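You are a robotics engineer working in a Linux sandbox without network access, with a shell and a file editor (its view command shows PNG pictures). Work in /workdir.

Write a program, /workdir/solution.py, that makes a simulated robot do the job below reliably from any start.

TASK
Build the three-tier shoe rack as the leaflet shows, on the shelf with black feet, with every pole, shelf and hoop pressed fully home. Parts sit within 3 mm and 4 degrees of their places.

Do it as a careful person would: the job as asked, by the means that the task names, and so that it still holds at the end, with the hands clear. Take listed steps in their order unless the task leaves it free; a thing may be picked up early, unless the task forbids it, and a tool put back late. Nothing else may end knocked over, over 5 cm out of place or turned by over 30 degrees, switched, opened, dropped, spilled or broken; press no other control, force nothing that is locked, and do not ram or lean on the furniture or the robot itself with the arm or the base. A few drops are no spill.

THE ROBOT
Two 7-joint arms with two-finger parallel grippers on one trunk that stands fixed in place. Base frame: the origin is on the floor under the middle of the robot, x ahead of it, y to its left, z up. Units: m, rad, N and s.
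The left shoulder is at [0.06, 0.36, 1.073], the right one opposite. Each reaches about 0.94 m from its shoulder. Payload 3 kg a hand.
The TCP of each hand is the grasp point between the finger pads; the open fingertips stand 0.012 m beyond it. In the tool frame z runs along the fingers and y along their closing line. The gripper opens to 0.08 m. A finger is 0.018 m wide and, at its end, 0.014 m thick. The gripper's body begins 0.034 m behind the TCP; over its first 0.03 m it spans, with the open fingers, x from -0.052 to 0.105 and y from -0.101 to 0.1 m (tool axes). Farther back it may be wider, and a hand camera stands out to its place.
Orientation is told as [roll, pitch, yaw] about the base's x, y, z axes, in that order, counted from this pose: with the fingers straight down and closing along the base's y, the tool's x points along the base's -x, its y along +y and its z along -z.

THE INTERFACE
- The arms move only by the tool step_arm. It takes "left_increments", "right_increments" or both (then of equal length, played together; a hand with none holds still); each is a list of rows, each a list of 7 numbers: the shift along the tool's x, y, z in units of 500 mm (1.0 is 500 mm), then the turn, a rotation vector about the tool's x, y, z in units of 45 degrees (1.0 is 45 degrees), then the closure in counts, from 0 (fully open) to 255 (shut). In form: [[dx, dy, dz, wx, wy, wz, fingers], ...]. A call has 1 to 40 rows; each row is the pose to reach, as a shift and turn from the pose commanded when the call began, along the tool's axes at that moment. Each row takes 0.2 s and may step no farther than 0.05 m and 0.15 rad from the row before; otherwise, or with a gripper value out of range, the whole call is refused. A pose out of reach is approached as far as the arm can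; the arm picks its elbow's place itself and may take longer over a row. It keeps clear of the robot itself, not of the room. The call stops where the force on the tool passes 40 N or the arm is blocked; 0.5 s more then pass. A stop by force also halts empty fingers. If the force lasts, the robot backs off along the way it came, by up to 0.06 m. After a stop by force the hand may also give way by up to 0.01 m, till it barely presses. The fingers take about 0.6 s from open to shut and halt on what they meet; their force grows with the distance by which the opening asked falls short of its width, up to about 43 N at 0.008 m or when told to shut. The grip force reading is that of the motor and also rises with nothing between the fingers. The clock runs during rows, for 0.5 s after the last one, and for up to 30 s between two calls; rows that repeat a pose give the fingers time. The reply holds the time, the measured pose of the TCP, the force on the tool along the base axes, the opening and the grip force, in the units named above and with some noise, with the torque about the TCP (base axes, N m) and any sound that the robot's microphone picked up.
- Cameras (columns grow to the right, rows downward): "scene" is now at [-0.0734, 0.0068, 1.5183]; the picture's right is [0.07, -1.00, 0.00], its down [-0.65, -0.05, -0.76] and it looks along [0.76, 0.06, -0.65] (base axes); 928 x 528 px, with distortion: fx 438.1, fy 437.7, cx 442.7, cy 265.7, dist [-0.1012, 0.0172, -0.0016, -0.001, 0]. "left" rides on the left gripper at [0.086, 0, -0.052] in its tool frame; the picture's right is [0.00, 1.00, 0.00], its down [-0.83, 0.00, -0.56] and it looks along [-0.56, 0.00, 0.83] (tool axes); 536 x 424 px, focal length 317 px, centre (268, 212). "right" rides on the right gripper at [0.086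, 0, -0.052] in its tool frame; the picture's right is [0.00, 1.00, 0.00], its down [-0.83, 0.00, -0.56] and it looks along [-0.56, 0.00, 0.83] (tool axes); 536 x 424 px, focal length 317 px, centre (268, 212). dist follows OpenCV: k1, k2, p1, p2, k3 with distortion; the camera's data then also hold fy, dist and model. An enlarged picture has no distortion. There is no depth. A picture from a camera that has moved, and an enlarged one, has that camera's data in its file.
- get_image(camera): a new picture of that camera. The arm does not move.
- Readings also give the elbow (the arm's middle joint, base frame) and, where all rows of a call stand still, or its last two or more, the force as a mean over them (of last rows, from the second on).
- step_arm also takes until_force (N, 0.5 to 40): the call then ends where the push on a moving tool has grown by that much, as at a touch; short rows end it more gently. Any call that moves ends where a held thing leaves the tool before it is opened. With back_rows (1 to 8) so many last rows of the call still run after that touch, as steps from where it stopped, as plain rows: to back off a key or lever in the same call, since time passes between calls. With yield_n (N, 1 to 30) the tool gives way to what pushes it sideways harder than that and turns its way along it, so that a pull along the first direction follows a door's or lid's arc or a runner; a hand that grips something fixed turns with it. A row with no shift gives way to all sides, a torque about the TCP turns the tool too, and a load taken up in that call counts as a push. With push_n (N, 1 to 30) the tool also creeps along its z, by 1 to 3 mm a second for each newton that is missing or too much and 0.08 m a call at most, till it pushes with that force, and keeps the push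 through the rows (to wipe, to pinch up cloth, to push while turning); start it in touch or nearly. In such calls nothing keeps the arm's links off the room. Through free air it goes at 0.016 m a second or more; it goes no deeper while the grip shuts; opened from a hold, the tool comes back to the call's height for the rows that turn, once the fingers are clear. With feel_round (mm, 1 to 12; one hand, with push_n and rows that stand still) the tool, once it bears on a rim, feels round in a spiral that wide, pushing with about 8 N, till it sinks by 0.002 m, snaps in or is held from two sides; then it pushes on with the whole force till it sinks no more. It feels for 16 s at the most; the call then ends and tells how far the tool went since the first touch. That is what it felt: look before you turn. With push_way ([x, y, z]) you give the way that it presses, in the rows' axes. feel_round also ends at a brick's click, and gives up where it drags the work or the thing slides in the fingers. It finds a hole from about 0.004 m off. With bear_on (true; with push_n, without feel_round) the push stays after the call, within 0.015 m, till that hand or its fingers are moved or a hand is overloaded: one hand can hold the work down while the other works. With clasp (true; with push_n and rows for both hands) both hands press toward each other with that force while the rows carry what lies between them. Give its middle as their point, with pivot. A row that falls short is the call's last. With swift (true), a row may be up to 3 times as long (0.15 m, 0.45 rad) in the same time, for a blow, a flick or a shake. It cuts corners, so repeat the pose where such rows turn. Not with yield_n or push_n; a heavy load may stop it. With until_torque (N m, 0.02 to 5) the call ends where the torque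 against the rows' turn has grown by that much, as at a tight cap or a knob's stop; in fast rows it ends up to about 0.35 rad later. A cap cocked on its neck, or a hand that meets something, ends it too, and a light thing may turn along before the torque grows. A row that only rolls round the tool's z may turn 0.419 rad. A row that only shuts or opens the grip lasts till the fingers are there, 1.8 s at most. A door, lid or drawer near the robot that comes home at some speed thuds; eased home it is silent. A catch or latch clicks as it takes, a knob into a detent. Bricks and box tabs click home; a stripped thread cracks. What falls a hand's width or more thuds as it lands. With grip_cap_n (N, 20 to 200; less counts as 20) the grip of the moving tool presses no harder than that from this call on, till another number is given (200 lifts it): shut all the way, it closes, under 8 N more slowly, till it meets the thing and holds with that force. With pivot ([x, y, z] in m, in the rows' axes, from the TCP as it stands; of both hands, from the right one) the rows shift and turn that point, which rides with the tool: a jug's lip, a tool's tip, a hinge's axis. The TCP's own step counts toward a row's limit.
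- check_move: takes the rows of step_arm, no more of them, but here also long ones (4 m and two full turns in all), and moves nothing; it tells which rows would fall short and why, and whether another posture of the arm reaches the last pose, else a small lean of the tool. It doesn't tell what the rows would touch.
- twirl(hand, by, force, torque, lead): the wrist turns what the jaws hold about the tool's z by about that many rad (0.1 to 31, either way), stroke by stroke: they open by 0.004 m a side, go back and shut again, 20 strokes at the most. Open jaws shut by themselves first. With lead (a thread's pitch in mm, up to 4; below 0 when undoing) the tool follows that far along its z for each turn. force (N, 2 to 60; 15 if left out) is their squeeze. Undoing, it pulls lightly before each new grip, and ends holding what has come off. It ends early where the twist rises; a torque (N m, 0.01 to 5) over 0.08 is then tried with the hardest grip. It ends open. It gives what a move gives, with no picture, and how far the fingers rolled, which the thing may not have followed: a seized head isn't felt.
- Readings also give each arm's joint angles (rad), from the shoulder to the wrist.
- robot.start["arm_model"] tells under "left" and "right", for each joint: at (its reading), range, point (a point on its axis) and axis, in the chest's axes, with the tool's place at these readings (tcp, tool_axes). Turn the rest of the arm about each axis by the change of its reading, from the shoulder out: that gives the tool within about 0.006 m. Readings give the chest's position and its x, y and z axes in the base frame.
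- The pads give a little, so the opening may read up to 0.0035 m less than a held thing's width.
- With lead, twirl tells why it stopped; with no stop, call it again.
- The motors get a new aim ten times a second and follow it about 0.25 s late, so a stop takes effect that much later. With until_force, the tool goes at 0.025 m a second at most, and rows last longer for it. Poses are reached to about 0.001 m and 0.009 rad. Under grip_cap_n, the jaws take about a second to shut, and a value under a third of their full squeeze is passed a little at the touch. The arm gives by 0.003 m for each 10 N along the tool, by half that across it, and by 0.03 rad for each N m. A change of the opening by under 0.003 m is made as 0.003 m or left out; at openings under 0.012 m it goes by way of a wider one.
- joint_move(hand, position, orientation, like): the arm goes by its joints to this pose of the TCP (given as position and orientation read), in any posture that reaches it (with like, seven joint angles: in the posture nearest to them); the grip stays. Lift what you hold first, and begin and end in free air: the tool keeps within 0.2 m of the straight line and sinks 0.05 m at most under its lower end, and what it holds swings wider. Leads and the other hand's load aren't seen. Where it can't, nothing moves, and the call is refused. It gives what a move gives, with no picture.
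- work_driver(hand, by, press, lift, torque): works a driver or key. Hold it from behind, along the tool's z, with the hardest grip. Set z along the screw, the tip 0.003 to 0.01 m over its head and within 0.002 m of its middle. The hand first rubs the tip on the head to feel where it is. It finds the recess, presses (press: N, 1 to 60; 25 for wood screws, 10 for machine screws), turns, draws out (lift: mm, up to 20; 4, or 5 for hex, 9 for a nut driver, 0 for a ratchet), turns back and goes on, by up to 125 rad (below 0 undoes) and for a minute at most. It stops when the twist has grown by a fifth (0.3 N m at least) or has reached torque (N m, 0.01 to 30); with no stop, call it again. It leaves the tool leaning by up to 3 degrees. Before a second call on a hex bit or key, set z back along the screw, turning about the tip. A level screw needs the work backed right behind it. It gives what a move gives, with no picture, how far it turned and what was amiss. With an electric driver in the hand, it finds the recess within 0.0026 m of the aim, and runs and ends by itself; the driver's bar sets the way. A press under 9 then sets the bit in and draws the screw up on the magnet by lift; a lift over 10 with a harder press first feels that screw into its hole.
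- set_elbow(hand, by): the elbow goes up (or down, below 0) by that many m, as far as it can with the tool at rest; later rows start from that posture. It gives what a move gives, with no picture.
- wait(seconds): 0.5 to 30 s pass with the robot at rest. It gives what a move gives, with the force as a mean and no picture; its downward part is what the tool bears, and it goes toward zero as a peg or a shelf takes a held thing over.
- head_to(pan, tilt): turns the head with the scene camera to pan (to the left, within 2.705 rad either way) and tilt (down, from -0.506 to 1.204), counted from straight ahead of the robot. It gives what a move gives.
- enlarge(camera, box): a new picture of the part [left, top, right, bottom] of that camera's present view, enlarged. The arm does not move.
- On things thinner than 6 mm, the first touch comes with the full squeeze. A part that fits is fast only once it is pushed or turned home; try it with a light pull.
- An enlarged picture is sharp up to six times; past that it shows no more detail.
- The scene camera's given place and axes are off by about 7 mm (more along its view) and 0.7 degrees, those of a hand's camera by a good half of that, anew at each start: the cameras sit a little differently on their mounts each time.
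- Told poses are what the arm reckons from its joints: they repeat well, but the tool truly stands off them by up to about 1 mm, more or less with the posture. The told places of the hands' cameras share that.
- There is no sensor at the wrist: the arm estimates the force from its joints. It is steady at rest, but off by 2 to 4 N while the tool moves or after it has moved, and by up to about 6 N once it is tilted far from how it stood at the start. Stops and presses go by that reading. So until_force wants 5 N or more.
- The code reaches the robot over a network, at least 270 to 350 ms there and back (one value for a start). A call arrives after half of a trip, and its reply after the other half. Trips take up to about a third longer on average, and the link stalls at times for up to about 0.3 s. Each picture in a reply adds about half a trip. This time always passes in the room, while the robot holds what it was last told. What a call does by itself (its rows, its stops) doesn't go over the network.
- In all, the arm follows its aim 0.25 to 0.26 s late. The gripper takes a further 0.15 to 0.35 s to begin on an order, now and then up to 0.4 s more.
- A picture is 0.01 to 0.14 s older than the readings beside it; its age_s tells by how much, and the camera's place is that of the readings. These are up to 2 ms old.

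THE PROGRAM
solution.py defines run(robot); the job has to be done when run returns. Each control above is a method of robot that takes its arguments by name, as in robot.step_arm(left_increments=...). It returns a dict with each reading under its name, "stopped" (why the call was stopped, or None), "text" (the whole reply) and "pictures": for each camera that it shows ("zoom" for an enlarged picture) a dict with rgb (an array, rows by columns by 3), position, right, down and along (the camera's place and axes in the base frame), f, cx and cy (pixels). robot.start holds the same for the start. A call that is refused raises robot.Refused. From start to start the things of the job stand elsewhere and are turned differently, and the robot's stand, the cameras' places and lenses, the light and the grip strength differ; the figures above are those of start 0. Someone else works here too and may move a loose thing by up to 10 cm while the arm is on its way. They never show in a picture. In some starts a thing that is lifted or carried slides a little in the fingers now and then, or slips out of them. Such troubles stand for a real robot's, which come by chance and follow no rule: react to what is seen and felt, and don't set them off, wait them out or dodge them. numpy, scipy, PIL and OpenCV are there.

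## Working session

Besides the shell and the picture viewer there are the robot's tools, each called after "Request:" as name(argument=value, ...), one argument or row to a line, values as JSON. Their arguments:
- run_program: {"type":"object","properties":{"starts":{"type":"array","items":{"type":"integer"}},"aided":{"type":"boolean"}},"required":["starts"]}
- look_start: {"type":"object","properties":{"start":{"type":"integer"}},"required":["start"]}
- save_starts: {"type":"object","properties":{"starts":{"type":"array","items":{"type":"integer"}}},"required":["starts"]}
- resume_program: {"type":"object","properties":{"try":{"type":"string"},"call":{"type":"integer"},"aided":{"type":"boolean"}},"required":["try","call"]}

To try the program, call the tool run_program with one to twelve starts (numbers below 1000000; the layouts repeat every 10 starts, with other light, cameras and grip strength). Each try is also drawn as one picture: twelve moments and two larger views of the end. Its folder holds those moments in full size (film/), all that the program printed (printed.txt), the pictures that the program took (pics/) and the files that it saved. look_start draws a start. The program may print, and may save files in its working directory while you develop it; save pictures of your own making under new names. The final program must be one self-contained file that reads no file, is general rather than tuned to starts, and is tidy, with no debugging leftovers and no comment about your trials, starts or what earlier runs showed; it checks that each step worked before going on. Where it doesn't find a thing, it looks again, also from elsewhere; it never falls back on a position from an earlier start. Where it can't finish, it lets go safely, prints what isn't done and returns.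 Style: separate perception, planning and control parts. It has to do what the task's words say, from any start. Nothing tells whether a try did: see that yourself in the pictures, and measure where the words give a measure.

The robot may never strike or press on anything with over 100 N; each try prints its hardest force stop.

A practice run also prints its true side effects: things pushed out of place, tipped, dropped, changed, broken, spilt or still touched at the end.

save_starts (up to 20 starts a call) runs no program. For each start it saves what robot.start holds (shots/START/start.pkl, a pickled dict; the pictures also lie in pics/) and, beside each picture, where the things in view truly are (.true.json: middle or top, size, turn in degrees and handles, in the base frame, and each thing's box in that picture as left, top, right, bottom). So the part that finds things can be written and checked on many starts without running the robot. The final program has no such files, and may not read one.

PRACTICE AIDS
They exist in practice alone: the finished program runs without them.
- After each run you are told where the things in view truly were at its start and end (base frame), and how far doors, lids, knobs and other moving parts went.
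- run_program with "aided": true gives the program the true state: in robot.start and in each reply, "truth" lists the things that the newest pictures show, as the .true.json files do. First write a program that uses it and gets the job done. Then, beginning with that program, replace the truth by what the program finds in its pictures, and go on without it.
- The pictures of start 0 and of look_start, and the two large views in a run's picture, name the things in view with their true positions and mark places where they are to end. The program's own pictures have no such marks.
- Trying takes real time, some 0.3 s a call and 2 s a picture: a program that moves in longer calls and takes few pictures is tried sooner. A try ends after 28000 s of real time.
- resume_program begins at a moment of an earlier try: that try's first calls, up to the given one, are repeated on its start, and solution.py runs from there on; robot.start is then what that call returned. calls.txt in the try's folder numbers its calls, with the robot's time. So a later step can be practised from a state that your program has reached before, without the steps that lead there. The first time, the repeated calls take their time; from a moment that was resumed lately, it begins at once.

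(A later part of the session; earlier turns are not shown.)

```bash
cd /workdir/dev/src; cat 00_head.py 10_perception.py
```

```text
"""Builds the three-tier shoe rack: poles, grid shelf, poles, wood-topped shelf, hoops.

The file has four parts: perception (pictures to places), planning (places to tool poses),
control (arms and cameras) and the job, which runs the leaflet's steps and checks each one.
Units are m, rad and N; places are in the base frame unless a name says otherwise.
"""
import itertools
from dataclasses import dataclass, field

import cv2
import numpy as np
from scipy.optimize import least_squares
from scipy.spatial.transform import Rotation

# The kit's dimensions.
SHELF_HALF = np.array([0.2525, 0.1])          # half length, half width
SOCKET_HALF = np.array([0.2405, 0.088])       # socket centres from the shelf's middle
SOCKET_RADIUS = 0.0105
SOCKET_DEPTH = 0.017
SKIRT = 0.020                                 # from a shelf's top to where it bears on a pole
SPIGOT = 0.016
FOOTED_HEIGHT = 0.039                         # the footed shelf's top above the bench
RESTING_HEIGHT = 0.065                        # a spare shelf's top above the bench
POLE_LENGTH = 0.188
POLE_RADIUS = 0.011
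POLE_BORE = 0.0097
TIP_RADIUS = 0.0099                           # a pole is a little thinner at its lower end
POLE_RISE = 0.172                             # a seated pole's top above its socket
HOOP_HEIGHT = 0.0912                          # from a hoop's tips to the middle of its bar
HOOP_BEND = 0.033
HOOP_TUBE = 0.0077                            # radii: of the tube, a spigot and its end face
HOOP_SPIGOT = 0.0095
HOOP_TIP = 0.0088
HOOP_RESTING = 0.012                          # a spare hoop's tips above the bench
HOOP_BEHIND = 0.16                            # its middle beyond the last pole of its block
CORNERS = np.array([[-1, -1], [-1, 1], [1, 1], [1, -1]])
ENDS = ((0, 1), (2, 3))                       # the corners of each short end

# The stretch of bench that is searched, and a first guess of its height that the survey corrects.
BENCH_X = (0.50, 1.16)
BENCH_Y = (-0.66, 0.62)
BENCH_GUESS = 0.75

SIDES = {'left': 1, 'right': -1}
UP = np.array([0.0, 0.0, 1.0])


class Trouble(Exception):
    """A step could not be done."""


def turn(vector):
    return Rotation.from_rotvec(vector).as_matrix()


def turn_vector(matrix):
    return Rotation.from_matrix(matrix).as_rotvec()


def yawed(angle):
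    return turn([0.0, 0.0, angle])


def unit(vector):
    return vector / np.linalg.norm(vector, axis=-1, keepdims=True)


def flat(vector):
    return np.array([vector[0], vector[1], 0.0])


def length(vector):
    return float(np.linalg.norm(vector))


# ---------------------------------------------------------------------------------------------
# Perception
# ---------------------------------------------------------------------------------------------

class View:
    """A picture without distortion. `mount` (shift, turn) corrects the camera's told pose."""

    def __init__(self, picture, mount):
        self.rgb = np.asarray(picture['rgb'], np.float32)
        self.told_position = np.array(picture['position'], float)
        self.told_axes = np.column_stack([picture['right'], picture['down'], picture['along']])
        self.f = picture['f']
        self.centre = np.array([picture['cx'], picture['cy']]) - 0.5
        self.remount(mount)

    def remount(self, mount):
        self.mount = mount
        self.position, self.axes = self.placed(mount)

    def placed(self, mount):
        return self.told_position + self.told_axes @ mount[:3], self.told_axes @ turn(mount[3:])

    def project(self, points):
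        local = (points - self.position) @ self.axes
        return self.f * local[..., :2] / np.maximum(local[..., 2:], 1e-3) + self.centre

    def shows(self, points, margin=2):
        pixels = self.project(points)
        return ((pixels > margin) & (pixels < np.array(self.rgb.shape[1::-1]) - 1 - margin)).all(-1)

    def colours(self, points):
        """The picture's colours at a table of places."""
        return cv2.remap(cv2.GaussianBlur(self.rgb, (0, 0), 0.7), np.float32(self.project(points)),
                         None, cv2.INTER_LINEAR)

    def footprint(self, z):
        """Corners of the picture on the level plane at height z, cut off far away."""
        height, width = self.rgb.shape[:2]
        pixels = np.array([[0, 0], [width, 0], [0, height], [width, height]])
        rays = np.column_stack([(pixels - self.centre) / self.f, np.ones(4)]) @ self.axes.T
        return self.position + rays * ((z - self.position[2]) / np.minimum(rays[:, 2:], -0.1))

    def flatten(self, centre, half, step, axes=np.eye(3)):
        """The picture as it lies on a plane, where it is valid, and the plane's points."""
        across, down = (step * np.arange(-round(h / step), round(h / step) + 1) for h in half)
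        points = centre + across[None, :, None] * axes[:, 0] + down[:, None, None] * axes[:, 1]
        pixels = self.project(points).astype(np.float32)
        blur = max(0.6, 0.4 * step * self.f / length(centre - self.position))
        image = cv2.remap(cv2.GaussianBlur(self.rgb, (0, 0), blur), pixels, None,
                          cv2.INTER_LINEAR, borderMode=cv2.BORDER_REPLICATE)
        return image, self.shows(points), points


class Sighting:
    """A ring's middle as seen in a view: `point` lies on the ray to it, at the assumed height."""

    def __init__(self, view, point, radius, quality):
        self.view, self.point, self.radius, self.quality = view, point, radius, quality
        self.bearing = unit((point - view.position) @ view.axes)

    def miss(self, point, mount=None):
        """The offset of a place from the ray, with the view's own mount or with another."""
        view = self.view
        position, axes = (view.position, view.axes) if mount is None else view.placed(mount)
        ray, offset = axes @ self.bearing, point - position
        return offset - ray * (offset @ ray)

    def at_height(self, z):
        ray = self.view.axes @ self.bearing
        return self.view.position + ray * (z - self.view.position[2]) / ray[2]


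def circle_points(angles):
    return np.column_stack([np.cos(angles), np.sin(angles)])


def brightness(image):
    return image.mean(-1) / 130


def warmth(image):
    return (image[..., 0] - image[..., 2]) / 130


def redness(image):
    return 2.5 * (image[..., 0] - image[..., 2]) / (image.sum(-1) + 40)


def tint(image):
    return np.log((image[..., 0] + 8) / (image[..., 1] + 8))


def copper(image, valid):
    """1 where the picture is clearly redder than its grey parts, 0 where it is grey."""
    tints = tint(image)
    return np.clip((tints - np.percentile(tints[valid], 25) - 0.03) / 0.08, 0, 1)


# A ring's radius, and the shade that rises from its inside to its outside.
RINGS = {'socket': (SOCKET_RADIUS, brightness), 'pole': (POLE_BORE, warmth)}


def ring_response(shade, valid, radius, width):
    """How well the shade rises outward on a circle round each pixel (1 at best)."""
    slope_y, slope_x = np.gradient(cv2.GaussianBlur(shade, (0, 0), width))
    weight = valid / (np.hypot(slope_x, slope_y) + 0.02)
    reach = int(radius + 3 * width)
    y, x = np.mgrid[-reach:reach + 1, -reach:reach + 1]
    distance = np.hypot(x, y) + 1e-6
    ring = np.exp(-0.5 * ((distance - radius) / width) ** 2)
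    ring /= ring.sum() * distance
    return sum(cv2.filter2D(np.float32(slope * weight), -1, np.float32(ring * way),
                            borderType=cv2.BORDER_CONSTANT)
               for slope, way in ((slope_x, x), (slope_y, y)))


def fit_ring(view, guess, kind, search=0.006, axes=np.eye(3)):
    """The socket or pole top near `guess`, fitted to its rim; None if there is none."""
    radius, shading = RINGS[kind]
    step = 0.0002
    image, valid, points = view.flatten(guess, [radius + search + 0.003] * 2, step, axes)
    shade = shading(image)
    response = ring_response(shade, valid, radius / step, 1.5)
    response[np.linalg.norm(points - guess, axis=-1) > search] = -1
    row, column = np.unravel_index(response.argmax(), response.shape)
    circle = np.array([column, row, radius / step])
    spokes = circle_points(np.linspace(0, 2 * np.pi, 120, endpoint=False))
    pixels_per_step = np.linalg.norm(
        view.project(guess + step * spokes @ axes[:, :2].T) - view.project(guess), axis=1)
    grain = np.clip(0.7 / pixels_per_step, 1.0, 3.0)

    def along_spokes(values, offsets):
        radii = circle[2] + grain[:, None] * offsets
        places = np.float32(circle[:2] + spokes[:, None] * radii[..., None])
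        return cv2.remap(np.float32(values), places, None, cv2.INTER_LINEAR)

    def off_circle(trial):
        return (np.linalg.norm(rim - trial[:2], axis=1) - trial[2]) / grain[good]

    for span in (3.5, 2.5):
        offsets = np.arange(-span, span + 0.1, 0.25)
        rise = along_spokes(shade, offsets + 1) - along_spokes(shade, offsets - 1)
        steepest = rise.argmax(1)
        good = (steepest > 0) & (steepest < len(offsets) - 1) & (rise.max(1) > 0.03)
        good &= along_spokes(valid, offsets).min(1) > 0.5
        if good.sum() < 25:
            return None
        weights = np.clip(rise - 0.7 * rise.max(1, keepdims=True), 0, None) + 1e-9
        radii = circle[2] + grain * (weights @ offsets / weights.sum(1))
        rim = (circle[:2] + spokes * radii[:, None])[good]
        circle = least_squares(off_circle, circle, loss='cauchy', f_scale=0.5).x
    quality = (np.abs(off_circle(circle)) < 1.0).sum() / len(spokes)
    if quality < 0.45 or abs(circle[2] * step / radius - 1) > 0.1:
        return None
    point = points[0, 0] + step * (axes[:, :2] @ circle[:2])
    return Sighting(view, point, circle[2] * step, quality)


def find_rings(view, z, kind):
    """All sockets or pole tops that the view shows at about height z over the bench."""
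    step = 0.0007
    corners = view.footprint(z)[:, :2]
    low = np.maximum(corners.min(0), [BENCH_X[0], BENCH_Y[0]])
    high = np.minimum(corners.max(0), [BENCH_X[1], BENCH_Y[1]])
    if (high - low).min() < 0.03:
        return []
    radius, shading = RINGS[kind]
    image, valid, points = view.flatten(np.append((low + high) / 2, z), (high - low) / 2, step)
    response = ring_response(shading(image), valid, radius / step, 1.0)
    peaks = (response == cv2.dilate(response, np.ones((21, 21)))) & (response > 0.3)
    best = points[peaks][np.argsort(-response[peaks])[:12]]
    rings = [fit_ring(view, point, kind, search=0.002) for point in best]
    return [ring for ring in rings if ring]


def find_all_rings(views, z, kind):
    """The rings of several overlapping views, each once."""
    rings = []
    for ring in sorted((r for view in views for r in find_rings(view, z, kind)),
                       key=lambda r: -r.quality):
        if all(length(ring.point - other.point) > 0.012 for other in rings):
            rings.append(ring)
    return rings


@dataclass
class Part:
    """A part's pose: its middle, and axes along its length, across it and upward."""
    middle: np.ndarray
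    axes: np.ndarray

    def point(self, along=0.0, across=0.0, up=0.0):
        return self.middle + self.axes @ [along, across, up]

    @property
    def yaw(self):
        return np.arctan2(self.axes[1, 0], self.axes[0, 0])

    def moved(self, change, pivot=None):
        """The part shifted by the first three numbers, and turned about `pivot` by the others."""
        pivot = self.middle if pivot is None else pivot
        rotation = turn(change[3:])
        return type(self)(pivot + change[:3] + rotation @ (self.middle - pivot), rotation @ self.axes)


@dataclass
class Shelf(Part):
    """A shelf; its middle is that of its top."""
    sightings: dict = field(default_factory=dict)

    def sockets(self, up=0.0):
        return np.array([self.point(*(corner * SOCKET_HALF), up) for corner in CORNERS])

    def misfit(self):
        sockets = self.sockets()
        return max(length(seen.miss(sockets[k])) for k, seen in self.sightings.items())

    def facing(self, way):
        """The same shelf with its length axis toward `way`."""
        if self.axes[:, 0] @ way >= 0:
            return self
        return Shelf(self.middle, self.axes * [-1, -1, 1],
                     {(k + 2) % 4: seen for k, seen in self.sightings.items()})


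def fit_shelf(guess, sightings, stiffness, pivot=None):
    """The pose that puts the sockets on their rays. `stiffness` weighs the guess in each of the
    pivot's x, y, z and the three turns against a ray's miss of one m."""

    def misses(change):
        sockets = guess.moved(change, pivot).sockets()
        return np.concatenate([change * stiffness]
                              + [seen.miss(sockets[k]) for k, seen in sightings.items()])

    shelf = guess.moved(least_squares(misses, np.zeros(6)).x, pivot)
    shelf.sightings = sightings
    return shelf


LYING_LEVEL = np.array([0, 0, 0, 10, 10, 0])
ON_THE_BENCH = np.array([0, 0, 1, 10, 10, 0])
IN_THE_HAND = np.array([0.02, 0.02, 0.02, 0.002, 0.002, 0.002])


def sight_end(view, shelf, end, kind, search):
    """The two sockets (or pole tops) of one end of a shelf, by corner, as far as they show."""
    places = shelf.sockets()[list(end)]
    single = {}
    for lower in (0, 0.02, -0.02, 0.04)[:1 + int(search / 0.012)]:
        rings = [ring for ring in find_rings(view, places[:, 2].mean() - lower, kind)
                 if ring.quality > 0.6]
        misses = [[ring.miss(place) for ring in rings] for place in places]
        pairs = [(length(a - b) + 0.1 * length(a + b), i, j)
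                 for (i, a), (j, b) in itertools.product(*map(enumerate, misses))
                 if i != j and length(a + b) < 2 * search and length(a - b) < 0.004 + search / 3]
        if pairs:
            return dict(zip(end, (rings[k] for k in min(pairs)[1:])))
        single.update({corner: ring for corner, place in zip(end, places) for ring in rings
                       if length(ring.miss(place)) < 0.006})
    return single


def find_shelves(views, z):
    """The level shelves at about height z of which at least three sockets show."""
    rings = [ring for ring in find_all_rings(views, z, 'socket') if ring.quality > 0.7]
    found = []
    for first, second in itertools.permutations(rings, 2):
        end = second.point - first.point
        scale = length(end) / (2 * SOCKET_HALF[1])
        if abs(scale - 1) > 0.08:
            continue
        along = np.cross(unit(end), UP)
        side = along * 2 * SOCKET_HALF[0] * scale
        sightings = {0: first, 1: second}
        for corner, place in ((2, second.point + side), (3, first.point + side)):
            nearest = min(rings, key=lambda ring: length(ring.point - place))
            if length(nearest.point - place) < 0.025:
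                sightings[corner] = nearest
        if len(sightings) >= 3:
            guess = Shelf((first.point + second.point + side) / 2,
                          np.column_stack([along, unit(end), UP]))
            shelf = fit_shelf(guess, sightings, LYING_LEVEL)
            if shelf.misfit() < 0.005:
                found.append(shelf)
    shelves = []
    for shelf in sorted(found, key=lambda s: -sum(r.quality for r in s.sightings.values())):
        taken = [id(ring) for other in shelves for ring in other.sightings.values()]
        if all(id(ring) not in taken for ring in shelf.sightings.values()):
            shelves.append(shelf)
    return shelves


def top_redness(views, shelf):
    """How brown the middle of a shelf's top looks."""
    values = []
    for view in views:
        image, valid, _ = view.flatten(shelf.middle, (0.2, 0.05), 0.004, shelf.axes)
        values.extend(redness(image)[valid])
    return np.median(values)


def find_poles(views, z):
    """The tops of the poles that stand with their tops at about height z."""
    poles = []
    for ring in find_all_rings(views, z, 'pole'):
        toward = unit(flat(ring.view.position - ring.point))
        flank = ring.point + toward * POLE_RADIUS - 0.02 * UP
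        image, _, _ = ring.view.flatten(flank, (0.005, 0.012), 0.001,
                                        np.column_stack([np.cross(UP, toward), UP, toward]))
        inside, _, _ = ring.view.flatten(ring.point, (0.005, 0.005), 0.001)
        copper = np.median(redness(image)) - np.median(redness(inside)) > 0.2
        if copper and ring.quality > 0.75 and abs(ring.radius / POLE_BORE - 1) < 0.07:
            poles.append(ring)
    return poles


def find_pole_tip(view, top, tip):
    """Where a held pole's lower end lies, from its outline near the expected `tip`."""
    step, search = 0.0001, 60
    toward = flat(view.position - tip)
    bearing = np.arctan2(toward[1], toward[0])
    grazing = np.arccos(TIP_RADIUS / length(toward))
    rises = np.linspace(0.002, 0.035, 20)
    angles = np.concatenate([grazing * np.linspace(-0.93, 0.93, 50), [grazing] * 20, [-grazing] * 20])
    rises = np.concatenate([np.zeros(50), rises, rises])
    normals = circle_points(bearing + angles)
    outline = tip + np.outer(rises, unit(top - tip))
    outline[:, :2] += TIP_RADIUS * normals
    rays = outline - view.position
    outline = view.position + rays * (tip[2] - view.position[2]) / rays[:, 2:]
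    reach = np.abs(outline - tip).max(0)[:2] + (search + 25) * step
    if not view.shows(tip):
        return None
    image, valid, points = view.flatten(tip, reach, step)
    tinted = copper(image, valid)

    def window(values, place):
        column, row = np.round((place - points[0, 0, :2]) / step).astype(int)
        return values[row - search:row + search + 1, column - search:column + search + 1]

    # The shiny pole mirrors many edges; its outline is the edge with copper on one side only.
    score = 0
    for place, out in zip(outline[:, :2], 0.001 * normals):
        edge = np.linalg.norm(window(image, place + out / 4) - window(image, place - out / 4), axis=-1)
        outside = window(tinted, place + out / 2)
        score += window(valid, place + out) / len(outline) * (
            edge / (edge + 15) * (1 - outside) + 0.3 * (window(tinted, place - 2 * out) - outside))
    row, column = np.unravel_index(score.argmax(), score.shape)
    note('tip score', score.max())
    if score.max() < 0.3 or max(abs(row - search), abs(column - search)) == search:
        return None
    return tip + step * np.array([column - search, row - search, 0])


def hoop_sections():
    """Centres, directions and radii of cross-sections along a hoop, in its own axes."""
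    leg, shoulder = SOCKET_HALF[1], HOOP_HEIGHT - HOOP_BEND
    half = [(leg, 0, z, 0, 0, 1, HOOP_SPIGOT) for z in np.arange(0.004, 0.0135, 0.0015)]
    half += [(leg, 0, z, 0, 0, 1, HOOP_TUBE) for z in np.arange(0.033, shoulder, 0.003)]
    half += [(leg - HOOP_BEND * (1 - cos), 0, shoulder + HOOP_BEND * sin, -sin, 0, cos, HOOP_TUBE)
             for cos, sin in circle_points(np.linspace(0, np.pi / 2, 12))]
    half += [(x, 0, HOOP_HEIGHT, -1, 0, 0, HOOP_TUBE) for x in np.arange(0.004, leg - HOOP_BEND, 0.008)]
    return np.split(np.vstack([half, np.multiply(half, [-1, 1, 1, -1, 1, 1, 1])]), [3, 6], axis=1)


class Hoop(Part):
    """A hoop; its middle lies between its tips."""

    def tips(self):
        return np.array([self.point(along) for along in (-SOCKET_HALF[1], SOCKET_HALF[1])])

    def outline(self, eye):
        """Points of the outline as seen from `eye`, and the way out of it, in the hoop's axes."""
        eye = (eye - self.middle) @ self.axes
        centres, ways, radii = hoop_sections()
        toward = np.cross(ways, np.cross(eye - centres, ways))
        grazing = np.arccos(np.minimum(radii / np.linalg.norm(toward, axis=1, keepdims=True), 1))
        normals = [np.cos(grazing) * unit(toward) + np.sin(side * grazing) * np.cross(ways, unit(toward))
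                   for side in (1, -1)]
        points = [centres + radii * outward for outward in normals]
        for along in (-SOCKET_HALF[1], SOCKET_HALF[1]):
            angles = np.arctan2(eye[1], eye[0] - along) + np.linspace(-0.9, 0.9, 12)
            spokes = np.column_stack([circle_points(angles), np.zeros(12)])
            points.append([along, 0, 0] + HOOP_TIP * spokes)
            normals.append(unit(np.cross(np.cross(UP, spokes), eye - points[-1])))
        return np.vstack(points), np.vstack(normals)


def copper_edges(view, points, normals, search):
    """The edges with copper inside that lie nearest to outline points, and which were found."""
    offsets = np.linspace(-search, search, 81)
    pixel = np.maximum(np.linalg.norm(points - view.position, axis=1, keepdims=True) / view.f, 0.00015)
    lines = [points[:, None] + normals[:, None] * (offsets + k * pixel)[..., None] for k in (-3, -1, 1, 3)]
    inside, inner, outer, outside = map(view.colours, lines)
    score = np.linalg.norm(inner - outer, axis=-1) * np.clip(tint(inside) - tint(outside) - 0.05, 0, 0.2)
    score *= view.shows(lines[0]) & view.shows(lines[-1])
    best = score.argmax(1)
    found = (score.max(1) > 1.0) & (best > 0) & (best < len(offsets) - 1)
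    return points + normals * offsets[best, None], found


def fit_hoop(guess, views, floor, freedoms=range(6)):
    """The pose that puts a hoop's outline on its edges, and the least share of the outline that
    then fits in a view. What lies under the height `floor` is hidden in the holes."""
    free = np.eye(6)[list(freedoms)]
    change = np.zeros(len(free))

    def misses(trial):
        hoop = guess.moved(trial @ free)
        return [((hoop.middle + points @ hoop.axes.T - edges) * normals).sum(1)
                for points, edges, normals in matches]

    for search in (0.007, 0.004, 0.002, 0.0015):
        hoop, matches, counts = guess.moved(change @ free), [], []
        for view in views:
            points, normals = hoop.outline(view.position)
            places, normals = hoop.middle + points @ hoop.axes.T, normals @ hoop.axes.T
            edges, found = copper_edges(view, places, normals, search)
            shown = view.shows(places) & (places[:, 2] > floor + 0.002)
            matches.append([values[found & shown] for values in (points, edges, normals)])
            counts.append(max(shown.sum(), 40))
        change = least_squares(lambda trial: np.concatenate([*misses(trial), 0.002 * trial]), change,
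                               loss='cauchy', f_scale=search / 6, x_scale=0.001).x
    return guess.moved(change @ free), min((np.abs(miss) < 0.001).sum() / count
                                           for miss, count in zip(misses(change), counts))


def hoop_behind(tops):
    """Where to look for a hoop: it shares its block with a row of poles."""
    first, *_, last = sorted(tops, key=lambda top: top[0])
    along = unit(flat(last - first))
    return Hoop(last + HOOP_BEHIND * along + (HOOP_RESTING - POLE_LENGTH) * UP,
                np.column_stack([along, np.cross(UP, along), UP]))


def find_hoop(view, guess, search):
    """The hoop that stands within `search` of the guess; None if there is none."""
    steps = np.arange(-search, search, 0.004)
    shifts = np.array(list(itertools.product(steps, steps, [0.0])))
    candidates = []
    for yaw in np.arange(-0.4, 0.41, 0.05):
        hoop = Hoop(guess.middle, yawed(yaw) @ guess.axes)
        points, normals = hoop.outline(view.position)
        chosen = np.flatnonzero(points[:, 2] > SPIGOT)[::2]
        places = hoop.middle + points[chosen] @ hoop.axes.T + shifts[:, None]
        inside, outside = (tint(view.colours(places + reach * normals[chosen] @ hoop.axes.T))
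                           for reach in (-0.004, 0.004))
        scores = (np.clip(inside - outside, -0.25, 0.25) * view.shows(places, 10)).sum(1)
        candidates.append((scores.max(), Hoop(hoop.middle + shifts[scores.argmax()], hoop.axes)))
    hoop, share = fit_hoop(max(candidates, key=lambda pair: pair[0])[1], [view],
                           guess.middle[2] + SPIGOT, freedoms=(0, 1, 2, 5))
    note('find_hoop', hoop.middle, hoop.axes[:, 0], share)
    return hoop if share > 0.55 else None


def anchor(view, sightings, places):
    """Turns and shifts a view a little, so that the sighted sockets lie at the given places."""
    def misses(change):
        return np.concatenate([seen.miss(place, view.mount + change) for seen, place in zip(sightings, places)]
                              + [change * np.repeat([0.05, 0.02], 3)])

    view.remount(view.mount + least_squares(misses, np.zeros(6)).x)


def fit_mount(sightings, points, spread, points_known=False):
    """A camera's mount error, and the places that it saw. `sightings` holds (index of the
    place, sighting); `spread` is how far the mount's shift and turn are off as a rule."""
    points = np.array(points)

    def unpack(values):
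        return values[:6], points if points_known else points + values[6:].reshape(-1, 3)

    def misses(values):
        mount, places = unpack(values)
        return np.concatenate([seen.miss(places[k], mount) / 0.0004 for k, seen in sightings]
                              + [mount / np.repeat(spread, 3), values[6:] / 0.1])

    values = np.zeros(6 if points_known else 6 + points.size)
    for loss in ('linear', 'cauchy'):
        values = least_squares(misses, values, loss=loss, f_scale=2.0, x_scale=0.001).x
    mount, places = unpack(values)
    return mount, places, np.array([length(seen.miss(places[k], mount)) for k, seen in sightings])


def find_bench_edge(views, shelf, z):
    """The x of the bench's front edge: the first long, sharp change of colour before `shelf`."""
    step = 0.001
    xs = np.arange(shelf.sockets()[:, 0].min() - 0.06, BENCH_X[0] - 0.05, -step)
    points = np.stack(np.broadcast_arrays(
        xs[:, None], shelf.middle[1] + np.arange(-0.15, 0.15, 0.002), z), axis=-1)
    change = np.zeros(len(xs))
    for view in views:
        image = cv2.remap(cv2.GaussianBlur(view.rgb, (0, 0), 1.0),
                          np.float32(view.project(points)), None, cv2.INTER_LINEAR)
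        steps = np.linalg.norm(image[4:] - image[:-4], axis=-1) * view.shows(points, 12)[2:-2]
        change[2:-2] = np.maximum(change[2:-2], np.median(steps, axis=1))
    return xs[np.argmax(change > 0.5 * change.max())]
```

```bash
cd /workdir/dev/src; cat 20_planning.py 30_control.py
```

```text
# ---------------------------------------------------------------------------------------------
# Planning
# ---------------------------------------------------------------------------------------------

FINGERS_DOWN = np.diag([-1.0, 1.0, -1.0])
FINGERTIP = 0.012                             # beyond the TCP
FINGER_EDGE = 0.008                           # from a fingertip's middle
PALM = 0.034                                  # behind the TCP
HAND_HALF_WIDTH = 0.102
EASY_SPAN = 0.692                             # shoulder to wrist, with the elbow still bent
POLE_GRIP = 0.018                             # the TCP's depth under a held pole's top
HOOP_GRIP = 0.053                             # the TCP's height over a held hoop's tips
HOOP_TILT = 48                                # degrees; keeps the forearm off the rack
DROOP = 0.115                                 # of a shelf that is held by its end
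SAG = 75.0                                    # more droop for each m that it pries the fingers open
RAISED = 0.3                                  # a carried shelf points up, so it settles into the hand
WRIST = 0.21                                  # behind the TCP
WRIST_ASIDE = 0.47                            # the best y for the wrist of a level hand
LANE = np.array([0.36, 0.483, 0.0])           # where that wrist rises with a shelf
CAMERA = np.array([0.086, 0.0, -0.052])       # in the tool's axes

# Joint angles that the arms should stay near.
PARKED = (-0.2, -0.8, 0.0, 2.3, 0.0, 1.3, -0.2)
REACHING = (0.1, 0.3, 0.0, 1.9, 0.0, 0.7)
WATCHING = (-0.3, -0.45, 0.85, 1.9, -0.5, 0.65, -2.2)
LEVEL_HAND = (-0.5, 0.4, 0.1, 2.6, 2.6, 1.5, -1.5)

# The palm, the hand camera and the box opposite it, as corners in the tool's axes.
HAND_BOXES = (((-0.024, -0.102, -0.06), (0.024, 0.102, -PALM)),
              ((-0.032, -0.102, -0.10), (0.032, 0.102, -0.06)),
              ((0.068, -0.016, -0.08), (0.108, 0.016, -0.038)),
              ((-0.052, -0.018, -0.10), (-0.03, 0.018, -0.05)))
HAND_POINTS = np.array([point for low, high in HAND_BOXES for point in itertools.product(
    *(np.linspace(a, b, 2 + int((b - a) / 0.008)) for a, b in zip(low, high)))])


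def tool_axes(tilt, heading=0.0, roll=0.0):
    """Fingers down, tilted toward `heading` and rolled about themselves, all in degrees.
    Without roll the camera is behind the fingers; at 180 it is ahead of them."""
    tilt, heading, roll = np.radians([tilt, heading, roll])
    return yawed(heading) @ turn([0.0, -tilt, 0.0]) @ FINGERS_DOWN @ yawed(roll)


def reaching_posture(side, axes):
    """Joint angles for a tool that points downward; the camera turns by way of the outside."""
    camera = np.cross(axes[:, 1], -UP)
    twist = np.arctan2(SIDES[side] * camera[1], -camera[0])
    return (*REACHING, 0.15 - (twist + 2 * np.pi * (twist < -2.0)))


class Reach:
    """How far an arm has to stretch for a pose."""

    def __init__(self, model, chest):
        points, along = np.array(model['point']), np.array(model['tool_axes'][2])
        wrist = points[5] - model['tcp']
        self.shoulder = points[1] + chest
        self.behind = -wrist @ along
        self.aside = length(wrist + self.behind * along)

    def span(self, position, axes):
        offset = position - self.behind * axes[:, 2] - self.shoulder
        axial = offset @ axes[:, 2]
        return np.hypot(axial, length(offset - axial * axes[:, 2]) - self.aside)

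    def heading(self, position):
        offset = position - self.shoulder
        return np.degrees(np.arctan2(offset[1], offset[0]))

    def least_tilt(self, position, heading=0.0):
        for tilt in range(0, 90):
            if self.span(position, tool_axes(tilt, heading)) < EASY_SPAN:
                return tilt
        raise Trouble('a place is out of reach')


@dataclass
class Column:
    """Something to keep clear of, from its top down to the bench."""
    top: np.ndarray
    half: np.ndarray
    axes: np.ndarray

    @classmethod
    def of_pole(cls, top):
        return cls(top, np.full(2, POLE_RADIUS), np.eye(3))

    @classmethod
    def of_shelf(cls, shelf):
        return cls(shelf.middle, SHELF_HALF, shelf.axes)

    def distance(self, points):
        local = (points - self.top) @ self.axes
        outside = np.column_stack([np.abs(local[:, :2]) - self.half, local[:, 2]])
        return (np.linalg.norm(np.maximum(outside, 0), axis=1) + np.minimum(outside.max(1), 0)).min()


def clearance(position, axes, columns):
    points = position + HAND_POINTS @ axes.T
    return min((column.distance(points) for column in columns), default=np.inf)


def first_clear(choices, room, enough=0.012):
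    """The first choice that leaves enough room, or else the one that leaves most."""
    return max(choices, key=lambda choice: min(room(choice), enough))


def plan_pole(side, reach, top, socket, columns):
    """The tool's axes for taking the pole at `top` and for setting it into `socket`.
    Both have the same tilt, so the pole stays upright."""
    heading = reach.heading(socket) / 2
    least = reach.least_tilt(socket + (POLE_LENGTH - POLE_GRIP + 0.03) * UP, heading)
    # Tilted far, a camera behind the fingers would lose sight of the pole's tip.
    choices = [(tilt, -SIDES[side] * swing, 0) for swing in (0, -25, 90, 75, 105)
               for tilt in (least, least + 6, least + 12, 16, 20) if least <= tilt <= 20]
    choices += [(max(least, 10), SIDES[side] * swing, 180) for swing in (0, -20, 20)]
    grip = top - POLE_GRIP * UP
    choices = [choice for choice in choices if reach.span(top + 0.06 * UP, tool_axes(*choice)) < EASY_SPAN]
    if not choices:
        raise Trouble('a pole is out of reach')
    tilt, swing, roll = first_clear(choices, lambda c: clearance(grip, tool_axes(*c), columns))
    return tool_axes(tilt, swing, roll), tool_axes(tilt, heading, roll)


def calibration_poses(side, target, z):
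    """Tool poses at height z from which the hand camera sees `target` from different sides."""
    for tilt, heading, roll, ahead in ((0, 0, 0, 0.07), (22, 0, 0, 0.16),
                                       (0, -60, 0, 0.03), (20, 20, 180, 0.0)):
        axes = tool_axes(tilt, SIDES[side] * heading, roll)
        yield flat(target) - ahead * np.cross(axes[:, 1], UP) + z * UP, axes


def watching_pose(side, middle):
    """The tool pose from which a hand's camera sees all of a shelf at `middle` from above."""
    axes = tool_axes(64, 0, 180)
    return middle + [-0.24, 0.015 * SIDES[side], 0.42] - axes @ CAMERA, axes


def plan_shelf_grip(side, shelf):
    """The level tool's pose at a shelf's near end, with the palm against it. The grip is off
    centre where that keeps the wrist from straying out beside the bench."""
    wrist = shelf.point(-SHELF_HALF[0] + PALM - WRIST)
    across = np.clip(WRIST_ASIDE * SIDES[side] - wrist[1], -0.037, 0.025)
    return (shelf.point(-SHELF_HALF[0] + PALM, across, -0.005),
            tool_axes(90, np.degrees(shelf.yaw), -90 * SIDES[side]))


def shelf_axes(yaw, raised=0.0):
    return yawed(yaw) @ turn([0.0, -raised, 0.0])


def carrying_path(side, start, goal, goal_yaw):
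    """Places of the TCP with the held shelf's axes, in short stages, from over the rest to over
    the rack. The shelf rises beside the rack, turned in a little, as the wrist can't roll to point
    straight away from the shoulder. It swings round before it comes forward, clear of the wall."""
    yaw = -0.08 * SIDES[side]
    first = LANE * [1, SIDES[side], 0] + goal[2] * UP
    last = goal - WRIST * yawed(goal_yaw)[:, 0]
    top = first + WRIST * yawed(yaw)[:, 0]
    yield flat(top) + (start[2] + 0.05) * UP, shelf_axes(yaw, RAISED / 3)
    for z in np.linspace(start[2] + 0.12, goal[2], 2 + int((goal[2] - start[2] - 0.12) / 0.08)):
        yield flat(top) - 0.015 * yawed(yaw)[:, 0] + z * UP, shelf_axes(yaw, RAISED)
    for share in np.linspace(0, 1, 7)[1:]:
        heading = yaw + share * (goal_yaw - yaw)
        yield (first + (last - first) * [share ** 2, share, share] + WRIST * yawed(heading)[:, 0],
               shelf_axes(heading, RAISED))


def plan_hoop_grip(side, reach, hoop, columns):
    """The tool's pose at a hoop's near leg. The rack leaves no room for the hand but outside."""
    leg = hoop.point(-SOCKET_HALF[1], up=HOOP_GRIP)
    choices = [tool_axes(HOOP_TILT, np.degrees(hoop.yaw) - SIDES[side] * swing)
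               for swing in (52, 57, 47, 62, 42)]
    choices = [axes for axes in choices if reach.span(leg, axes) < EASY_SPAN]
    if not choices:
        raise Trouble('a hoop is out of reach')
    axes = first_clear(choices, lambda axes: clearance(leg, axes, columns), 0.01)
    return leg - 0.002 * unit(flat(axes[:, 2])), axes


def plan_press(reach, spot):
    """The tool's pose with the lowest edge of the shut fingertips on `spot`."""
    heading = reach.heading(spot) / 2
    tilt = reach.least_tilt(spot + 0.045 * UP, heading)
    axes = tool_axes(tilt, heading, 180)
    return spot - axes @ [-FINGER_EDGE * min(tilt / 10, 1), 0, FINGERTIP], axes


def search_offsets():
    """Where to aim, relative to a hole, as one try after another misses it."""
    yield from (np.zeros(3), np.zeros(3))
    for radius, count in ((0.0012, 6), (0.0024, 10)):
        for k in range(count):
            yield yawed(2 * np.pi * (k // 2 / count + k % 2 / 2)) @ [radius, 0, 0]


# ---------------------------------------------------------------------------------------------
# Control
# ---------------------------------------------------------------------------------------------

class Slipped(Trouble):
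    """The held thing has left the fingers."""


class Blocked(Trouble):
    """The arm met something, or fell short of its goal."""


class Arm:
    """One arm with its gripper; `link.readings` holds the newest reply."""

    def __init__(self, link, side):
        self.link, self.side = link, side
        start = link.readings
        self.reach = Reach(start['arm_model'][side], np.array(start['chest position']))
        self.closure = 0
        self.parked = False

    def read(self, name):
        return np.array(self.link.readings[f'{self.side}_{name}'])

    @property
    def position(self):
        return self.read('position')

    @property
    def axes(self):
        return Rotation.from_euler('xyz', self.read('orientation')).as_matrix() @ FINGERS_DOWN

    @property
    def gap(self):
        return float(self.read('finger_gap'))

    def local(self, points):
        return (points - self.position) @ self.axes

    def world(self, points):
        return self.position + points @ self.axes.T

    def shift(self, offset, twist=np.zeros(3), pace=0.03, spin=0.1, touch=None):
        """A straight move by `offset` and `twist`, at most `pace` and `spin` a row.
        With `touch` it ends where the force grows by that much; tells if it ran to its end."""
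        count = int(np.ceil(max(length(offset) / pace, length(twist) / spin, 1)))
        calls = -(-count // 40)
        count = -(-count // calls)
        options = {'until_force': touch} if touch else {}
        self.parked = False
        for _ in range(calls):
            whole = np.concatenate([offset @ self.axes / 0.5, twist @ self.axes / (np.pi / 4)]) / calls
            rows = [[*(whole * (k + 1) / count).tolist(), self.closure] for k in range(count)]
            stopped = self.link.call('step_arm', **{f'{self.side}_increments': rows}, **options)
            if stopped and 'left the tool' in stopped:
                raise Slipped(f'a part slipped out of the {self.side} hand')
            if stopped and not touch:
                raise Blocked(f'the {self.side} arm was stopped')
            if stopped:
                return False
        return True

    def glide(self, position, axes=None, **how):
        twist = np.zeros(3) if axes is None else turn_vector(axes @ self.axes.T)
        return self.shift(position - self.position, twist, **how)

    def go(self, position, axes=None, within=0.002, **how):
        """A straight move through free air, made good until the tool is there."""
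        for _ in range(3):
            self.glide(position, axes, **how)
            askew = 0 if axes is None else length(turn_vector(axes @ self.axes.T))
            if length(position - self.position) < within and askew < 0.006 + 3 * within:
                return
        if length(position - self.position) > 0.006 + within:
            raise Blocked(f'the {self.side} arm fell short')

    def rise_to(self, z):
        if z > self.position[2] + 0.005:
            self.glide(flat(self.position) + z * UP)

    def swing(self, position, axes, posture=None):
        """A move by the joints, which also brings the arm into a known posture."""
        posture = reaching_posture(self.side, axes) if posture is None else posture
        angles = Rotation.from_matrix(axes @ FINGERS_DOWN).as_euler('xyz')
        self.parked = False
        if self.link.call('joint_move', hand=self.side, position=position.tolist(),
                          orientation=angles.tolist(), like=[float(q) for q in posture]):
            raise Blocked(f'the {self.side} arm was stopped')

    def park(self):
        if not self.parked:
            self.swing(np.array([0.38, 0.47 * SIDES[self.side], 1.25]), tool_axes(15), PARKED)
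            self.parked = True

    def jaws(self, gap):
        """Opens the fingers to `gap`, or shuts them with 0."""
        closure = round(255 * (1 - gap / 0.08))
        if closure != self.closure or abs(self.gap - gap) > 0.004:
            self.closure = closure
            self.link.call('step_arm', **{f'{self.side}_increments': [[0, 0, 0, 0, 0, 0, closure]]})

    def press(self, force=33.0):
        """Presses straight down in steps until a joint snaps or the force is reached, then eases
        off. The arm bends under the load, which is made good step by step and then taken back.
        Tells whether it snapped, and the lowest height."""
        start, axes, idle = self.position, self.axes, self.read('force')[2]
        offset, twist, snaps = np.zeros(3), np.zeros(3), self.link.snaps
        for _ in range(14):
            borne = self.read('force')[2] - idle
            if borne > force - 1.5 or self.link.snaps > snaps:
                break
            step = flat(start - self.position) - np.clip((force - borne) / 3000, 0.0015, 0.005) * UP
            bend = turn_vector(axes @ self.axes.T)
            if not self.shift(step, bend, pace=0.002, touch=30):
                return self.link.snaps > snaps, self.position[2]
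            offset, twist = offset + step, twist + bend
        lowest = self.position[2]
        self.shift((lowest - start[2]) * UP - offset, -twist, pace=0.005)
        return self.link.snaps > snaps, lowest


class Link:
    """The calls to the robot, with the newest readings and a count of the snaps heard."""

    def __init__(self, robot):
        self.robot, self.readings, self.snaps = robot, robot.start, 0

    def call(self, name, **arguments):
        try:
            self.readings = getattr(self.robot, name)(**arguments)
        except self.robot.Refused as refusal:
            raise Blocked(f'{name} was refused: {refusal}') from refusal
        self.snaps += str(self.readings.get('heard', '')).count('snap')
        return self.readings['stopped']

    def picture(self, camera):
        return self.robot.get_image(camera=camera)['pictures'][camera]

    def enlarged(self, camera, box):
        return self.robot.enlarge(camera=camera, box=[round(b) for b in box])['pictures']['zoom']


class Cameras:
    """Takes views, with each camera's mount error as far as it is known."""

    def __init__(self, link, arms):
        self.link, self.arms = link, arms
        self.mounts = {name: np.zeros(6) for name in ('scene', *arms)}
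        self.lenses = {name: link.readings['pictures'][name] for name in self.mounts}
        self.seats = {}
        for side, arm in arms.items():
            view = View(self.lenses[side], self.mounts[side])
            self.seats[side] = arm.local(view.position), arm.axes.T @ view.axes

    def face_bench(self):
        self.link.call('head_to', pan=0.0, tilt=0.62)
        self.lenses['scene'] = self.link.picture('scene')

    def whole(self, side):
        return View(self.link.picture(side), self.mounts[side])

    def pixels(self, camera, points):
        """Where places lie in a camera's whole picture."""
        lens, mount = self.lenses[camera], self.mounts[camera]
        if camera == 'scene':
            position = np.array(lens['position'])
            axes = np.column_stack([lens['right'], lens['down'], lens['along']])
        else:
            arm = self.arms[camera]
            position, axes = arm.world(self.seats[camera][0]), arm.axes @ self.seats[camera][1]
        local = (np.atleast_2d(points) - position - axes @ mount[:3]) @ axes @ turn(mount[3:])
        matrix = np.array([[lens['f'], 0, lens['cx']], [0, lens.get('fy', lens['f']), lens['cy']],
                           [0, 0, 1]])
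        distortion = np.array(lens.get('dist', np.zeros(5)), float)
        return cv2.projectPoints(local, np.zeros(3), np.zeros(3), matrix, distortion)[0][:, 0]

    def enlarge(self, camera, middle, size):
        whole = np.array(self.lenses[camera]['rgb'].shape[1::-1])
        size = whole * np.clip((size / whole).max(), 1 / 6, 1)
        corner = np.clip(middle - size / 2, 0, whole - size)
        return View(self.link.enlarged(camera, [*corner, *(corner + size)]), self.mounts[camera])

    def close_up(self, camera, points, margin):
        """An enlarged view of these places, with `margin` (m) round them."""
        corners = np.array(list(itertools.product((-margin, margin), repeat=3))) * [1, 1, 0.5]
        pixels = self.pixels(camera, (np.atleast_2d(points)[:, None] + corners).reshape(-1, 3))
        return self.enlarge(camera, (pixels.min(0) + pixels.max(0)) / 2, np.ptp(pixels, axis=0))

    def sight(self, camera, shelf, kind='socket', search=0.01):
        """The sockets of a shelf, or the pole tops in their places, from a close-up of each end."""
        sightings = {}
        for end in ENDS:
            view = self.close_up(camera, shelf.sockets()[list(end)], 0.015 + search)
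            sightings.update(sight_end(view, shelf, end, kind, search))
        return sightings

    def survey(self, low, high):
        """Overlapping enlarged views of the bench between two heights."""
        pixels = self.pixels('scene', np.array(list(itertools.product(BENCH_X, BENCH_Y, (low, high)))))
        span = np.ptp(pixels, axis=0)
        counts = np.ceil(span / [210, 112]).astype(int)
        return [self.enlarge('scene', pixels.min(0) + span * (np.array(cell) + 0.5) / counts,
                             span / counts + 16)
                for cell in itertools.product(range(counts[0]), range(counts[1]))]
```

```bash
cd /workdir/dev/src; cat 40_job.py 50_poles.py 90_run.py
```

```text
# ---------------------------------------------------------------------------------------------
# The job
# ---------------------------------------------------------------------------------------------

class Workshop:
    """The robot and what it knows of the bench and the parts."""

    def __init__(self, robot):
        self.link = Link(robot)
        self.arms = {side: Arm(self.link, side) for side in SIDES}
        self.cameras = Cameras(self.link, self.arms)
        self.bench = BENCH_GUESS
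        self.bench_edge = None
        self.base = None                      # the footed shelf, its length toward the left
        self.spare = {}                       # the shelves that wait, by name
        self.loose_poles = []                 # the tops of the poles that wait
        self.tiers = 1                        # shelves in the rack
        self.poles = {}                       # corner: top, of the poles on the highest shelf
        self.loose_hoops = {}                 # side: where a hoop should wait
        self.hoops = []                       # the hoops on the rack

    def deck(self):
        """The rack's highest shelf."""
        return Shelf(self.base.point(up=(self.tiers - 1) * (POLE_RISE + SKIRT)), self.base.axes)

    def corner(self, side, far):
        return next(k for k, (along, across) in enumerate(CORNERS)
                    if along == SIDES[side] and (across < 0) == far)

    def columns(self):
        tops = [*self.loose_poles, *self.poles.values(),
                *(tip + (HOOP_HEIGHT + HOOP_TUBE) * UP for hoop in self.hoops for tip in hoop.tips())]
        return [Column.of_shelf(self.deck()), *map(Column.of_pole, tops)]

    def headroom(self):
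        """A height at which the empty hand passes over everything."""
        return max(column.top[2] for column in self.columns()) + 0.06

    def park(self, *sides):
        for side in sides or SIDES:
            arm = self.arms[side]
            if not arm.parked:
                if self.base is not None:
                    self.clear_away(arm)
                arm.park()

    def clear_away(self, arm):
        """Brings the hand up over the parts, drawing it in where the arm would overstretch."""
        height = self.headroom() + HAND_HALF_WIDTH * abs(arm.axes[2, 1])
        goal = flat(arm.position) + max(arm.position[2], height) * UP
        while arm.reach.span(goal, arm.axes) > EASY_SPAN + 0.008 and goal[0] > BENCH_X[0]:
            goal[0] -= 0.005
        if length(goal - arm.position) > 0.005:
            arm.glide(goal)

    def come_over(self, arm, position, axes):
        """Brings the empty hand to a pose from above."""
        self.clear_away(arm)
        above = flat(position) + max(position[2], self.headroom()) * UP
        while arm.reach.span(above, axes) > EASY_SPAN + 0.008 and above[0] > BENCH_X[0]:
            above[0] -= 0.005
        arm.swing(above, axes)
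        if length(position - above) > 0.002:
            arm.go(position, axes)

    def watch(self, side, middle):
        arm = self.arms[side]
        position, axes = watching_pose(side, middle)
        if length(position - arm.position) > 0.01:
            self.park(side)
            arm.swing(position, axes, WATCHING)

    def press_on(self, side, spot):
        """Presses down with the shut fingers where `spot` is to end up. Tells whether a joint
        snapped, and how far above the spot the fingers stopped."""
        arm = self.arms[side]
        position, axes = plan_press(arm.reach, spot)
        arm.jaws(0)
        self.come_over(arm, position + 0.03 * UP, axes)
        arm.go(position + 0.022 * UP, axes, within=0.001)
        if arm.glide(position - 0.008 * UP, pace=0.002, touch=7):
            raise Trouble('nothing was felt where a part was to be pressed')
        snapped, lowest = arm.press()
        note('press_on', snapped, lowest - position[2])
        arm.shift(0.02 * UP)
        return snapped, lowest - position[2]

    def first_survey(self):
        """Finds the three shelves and the poles; the footed shelf is the lowest."""
        for _ in range(3):
            views = self.cameras.survey(self.bench + 0.03, self.bench + 0.1)
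            shelves = find_shelves(views, self.bench + RESTING_HEIGHT - 0.01)[:3]
            if len(shelves) == 3:
                wooden = max(shelves, key=lambda shelf: top_redness(views, shelf))
                footed, grid = sorted((shelf for shelf in shelves if shelf is not wooden),
                                      key=lambda shelf: shelf.middle[2])
                self.base = footed.facing([0, 1, 0])
                self.spare = {'grid': grid, 'wood-topped': wooden}
                self.bench = footed.middle[2] - FOOTED_HEIGHT
                poles = find_poles(views, self.bench + POLE_LENGTH)[:8]
                self.loose_poles = [pole.point for pole in poles]
                if len(poles) == 8:
                    return views, poles
        raise Trouble('not all shelves and poles were found')

    def calibrate_hand(self, side, poles):
        """Finds a hand camera's mount error from the sockets and pole tops on its side.
        Returns those places, each with its sighting by the scene camera; None if they disagree."""
        arm = self.arms[side]
        corners = [self.corner(side, far) for far in (False, True)]
        points = list(self.base.sockets()[corners])
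        views = []
        for position, axes in calibration_poses(side, np.mean(points, axis=0), self.headroom() + 0.02):
            self.come_over(arm, position, axes)
            views.append(self.cameras.whole(side))
        self.park(side)
        poles = [pole for pole in poles if pole.point[1] * SIDES[side] > 0]
        for search in (0.025, 0.006):
            sightings = [(k, fit_ring(view, point, 'socket', search) if k < 2
                          else fit_ring(view, point, 'pole', 0.02))
                         for k, point in enumerate(points) for view in views if view.shows(point, 12)]
            sightings = [(k, seen) for k, seen in sightings if seen and seen.quality > 0.7]
            if len(sightings) < 4:
                return None
            mount, points, misses = fit_mount(sightings, points, (0.004, 0.007))
            for view in views:
                view.remount(mount)
            top = points[:2, 2].mean() - FOOTED_HEIGHT + POLE_LENGTH
            points = [*points, *(pole.at_height(top) for pole in poles)][:2 + len(poles)]
        counts = np.bincount([k for (k, _), miss in zip(sightings, misses) if miss < 0.0008],
                             minlength=len(points))
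        if counts.sum() < 0.8 * len(sightings) or (counts >= 2).sum() < 3 or counts[:2].max() < 2:
            return None
        self.cameras.mounts[side] = mount
        from_head = [self.base.sightings.get(k) for k in corners] + poles
        return [(point, seen) for point, seen, count in zip(points, from_head, counts)
                if seen and count >= 2]

    def get_ready(self):
        """Finds the parts and calibrates all three cameras on them."""
        self.park()
        self.cameras.face_bench()
        for _ in range(3):
            views, poles = self.first_survey()
            marks = [self.calibrate_hand(side, poles) for side in SIDES]
            if None in marks:
                continue
            points, sightings = zip(*marks[0], *marks[1])
            mount, _, misses = fit_mount(list(enumerate(sightings)), points, (0.007, 0.012), True)
            if misses.max() < 0.003:
                break
        else:
            raise Trouble('the cameras could not be calibrated')
        self.cameras.mounts['scene'] = mount
        for view in views:
            view.remount(mount)
        heights = np.array(points)[:, 2]
        self.bench = np.mean(heights - np.where(heights > heights.min() + 0.1, POLE_LENGTH, FOOTED_HEIGHT))
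        self.base.middle[2] = self.bench + FOOTED_HEIGHT
        self.base = fit_shelf(self.base, self.base.sightings, ON_THE_BENCH)
        note('bench', self.bench, self.base.middle)
        self.bench_edge = find_bench_edge(views, self.base, self.bench)
        self.loose_poles = [pole.at_height(self.bench + POLE_LENGTH) for pole in poles]
        self.spare = {name: fit_shelf(shelf, shelf.sightings, LYING_LEVEL)
                      for name, shelf in self.spare.items()}
        self.loose_hoops = {side: hoop_behind([top for top in self.loose_poles if top[1] * sign > 0])
                            for side, sign in SIDES.items()}


class PoleFitter:
    """Takes a pole from its block and presses it into a socket of the highest shelf."""

    def __init__(self, shop, side, far):
        self.shop, self.side, self.far = shop, side, far
        self.arm = shop.arms[side]
        self.corner = shop.corner(side, far)
        self.socket = shop.deck().sockets()[self.corner]
        self.top = self.tip = None            # of the held pole, in the tool's axes

    def fit(self):
        self.take()
        self.enter()
        self.press_home()

    def choose(self):
        """The lower tier uses up the far poles, which the rack would later hem in."""
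        poles = sorted((top for top in self.shop.loose_poles if top[1] * SIDES[self.side] > 0),
                       key=lambda top: top[0])
        if not poles:
            raise Trouble(f'no pole is left on the {self.side}')
        return poles[-1 if self.shop.tiers == 1 else 0]

    def take(self):
        shop, arm = self.shop, self.arm
        top = self.choose()
        shop.loose_poles = [other for other in shop.loose_poles if other is not top]
        taking, self.setting = plan_pole(self.side, arm.reach, top, self.socket, shop.columns())
        arm.jaws(0.036)
        shop.come_over(arm, top + 0.04 * UP, taking)
        seen = fit_ring(shop.cameras.whole(self.side), top, 'pole', 0.012)
        if not seen:
            raise Trouble('pole not seen')
        top = seen.at_height(top[2])
        arm.go(top + 0.018 * UP, taking, within=0.0006)
        if not arm.glide(top - POLE_GRIP * UP, pace=0.005, touch=8):
            raise Trouble('touched on the way down')
        self.top, self.tip = (arm.local(end) * [1, 0, 1] for end in (top, top - POLE_LENGTH * UP))
        arm.jaws(0)
        if not 0.019 < arm.gap < 0.025:
            raise Trouble('no pole in hand')
        arm.shift(0.035 * UP, pace=0.012)

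    def aim(self, tip):
        """The tool's position that brings the pole's tip to that place."""
        return self.arm.position + tip - self.arm.world(self.tip)

    def look(self):
        """Measures the socket and the pole's tip in one picture."""
        arm = self.arm
        view = self.shop.cameras.close_up(self.side, [self.socket, arm.world(self.tip)], 0.02)
        seen = fit_ring(view, self.socket, 'socket', 0.008)
        tip = find_pole_tip(view, arm.world(self.top), arm.world(self.tip))
        note('look', seen and (seen.quality, seen.radius, seen.at_height(self.socket[2]) - self.socket), tip is not None and tip - arm.world(self.tip))
        if not seen or tip is None:
            raise Trouble('socket or tip not seen')
        self.socket = seen.at_height(self.socket[2])
        self.tip = arm.local(tip)

    def enter(self):
        arm = self.arm
        lens = flat(self.setting @ (CAMERA - self.tip))
        aside = -0.5 * max(0.09 - length(lens), 0) * unit(lens)
        hover = self.socket + 0.035 * UP + aside
        arm.rise_to(self.aim(hover)[2])
        arm.go(hover - self.setting @ self.tip, self.setting)
        for offset in search_offsets():
            self.look()
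            for height, pace in ((0.014, 0.005), (0.005, 0.002), (-0.012, 0.0012)):
                if not arm.glide(self.aim(self.socket + offset + height * UP), pace=pace, touch=9):
                    break
            depth = self.socket[2] - arm.world(self.tip)[2]
            note('enter', depth, arm.world(self.tip) - self.socket, arm.world(self.top) - self.socket)
            if depth > 0.0025:
                return
            arm.glide(self.aim(self.socket + 0.035 * UP + aside))
        raise Trouble('the pole did not find its socket')

    def press_home(self):
        arm = self.arm
        arm.shift(flat(self.socket - arm.world(self.top)))
        snapped, lowest = arm.press()
        note('press', snapped, arm.world(self.top) - self.socket)
        arm.jaws(0.036)
        top = self.socket + POLE_RISE * UP
        arm.glide(top + 0.04 * UP)
        seen = fit_ring(self.shop.cameras.whole(self.side), top, 'pole')
        note('top', seen and (seen.quality, seen.radius, seen.at_height(top[2]) - top))
        self.shop.poles[self.corner] = seen.at_height(top[2])


def fit_poles(shop):
    for side in SIDES:
        for far in (True, False):
            PoleFitter(shop, side, far).fit()
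        shop.park(side)


def run(robot):
    shop = Workshop(robot)
    shop.get_ready()
    fit_poles(shop)
```

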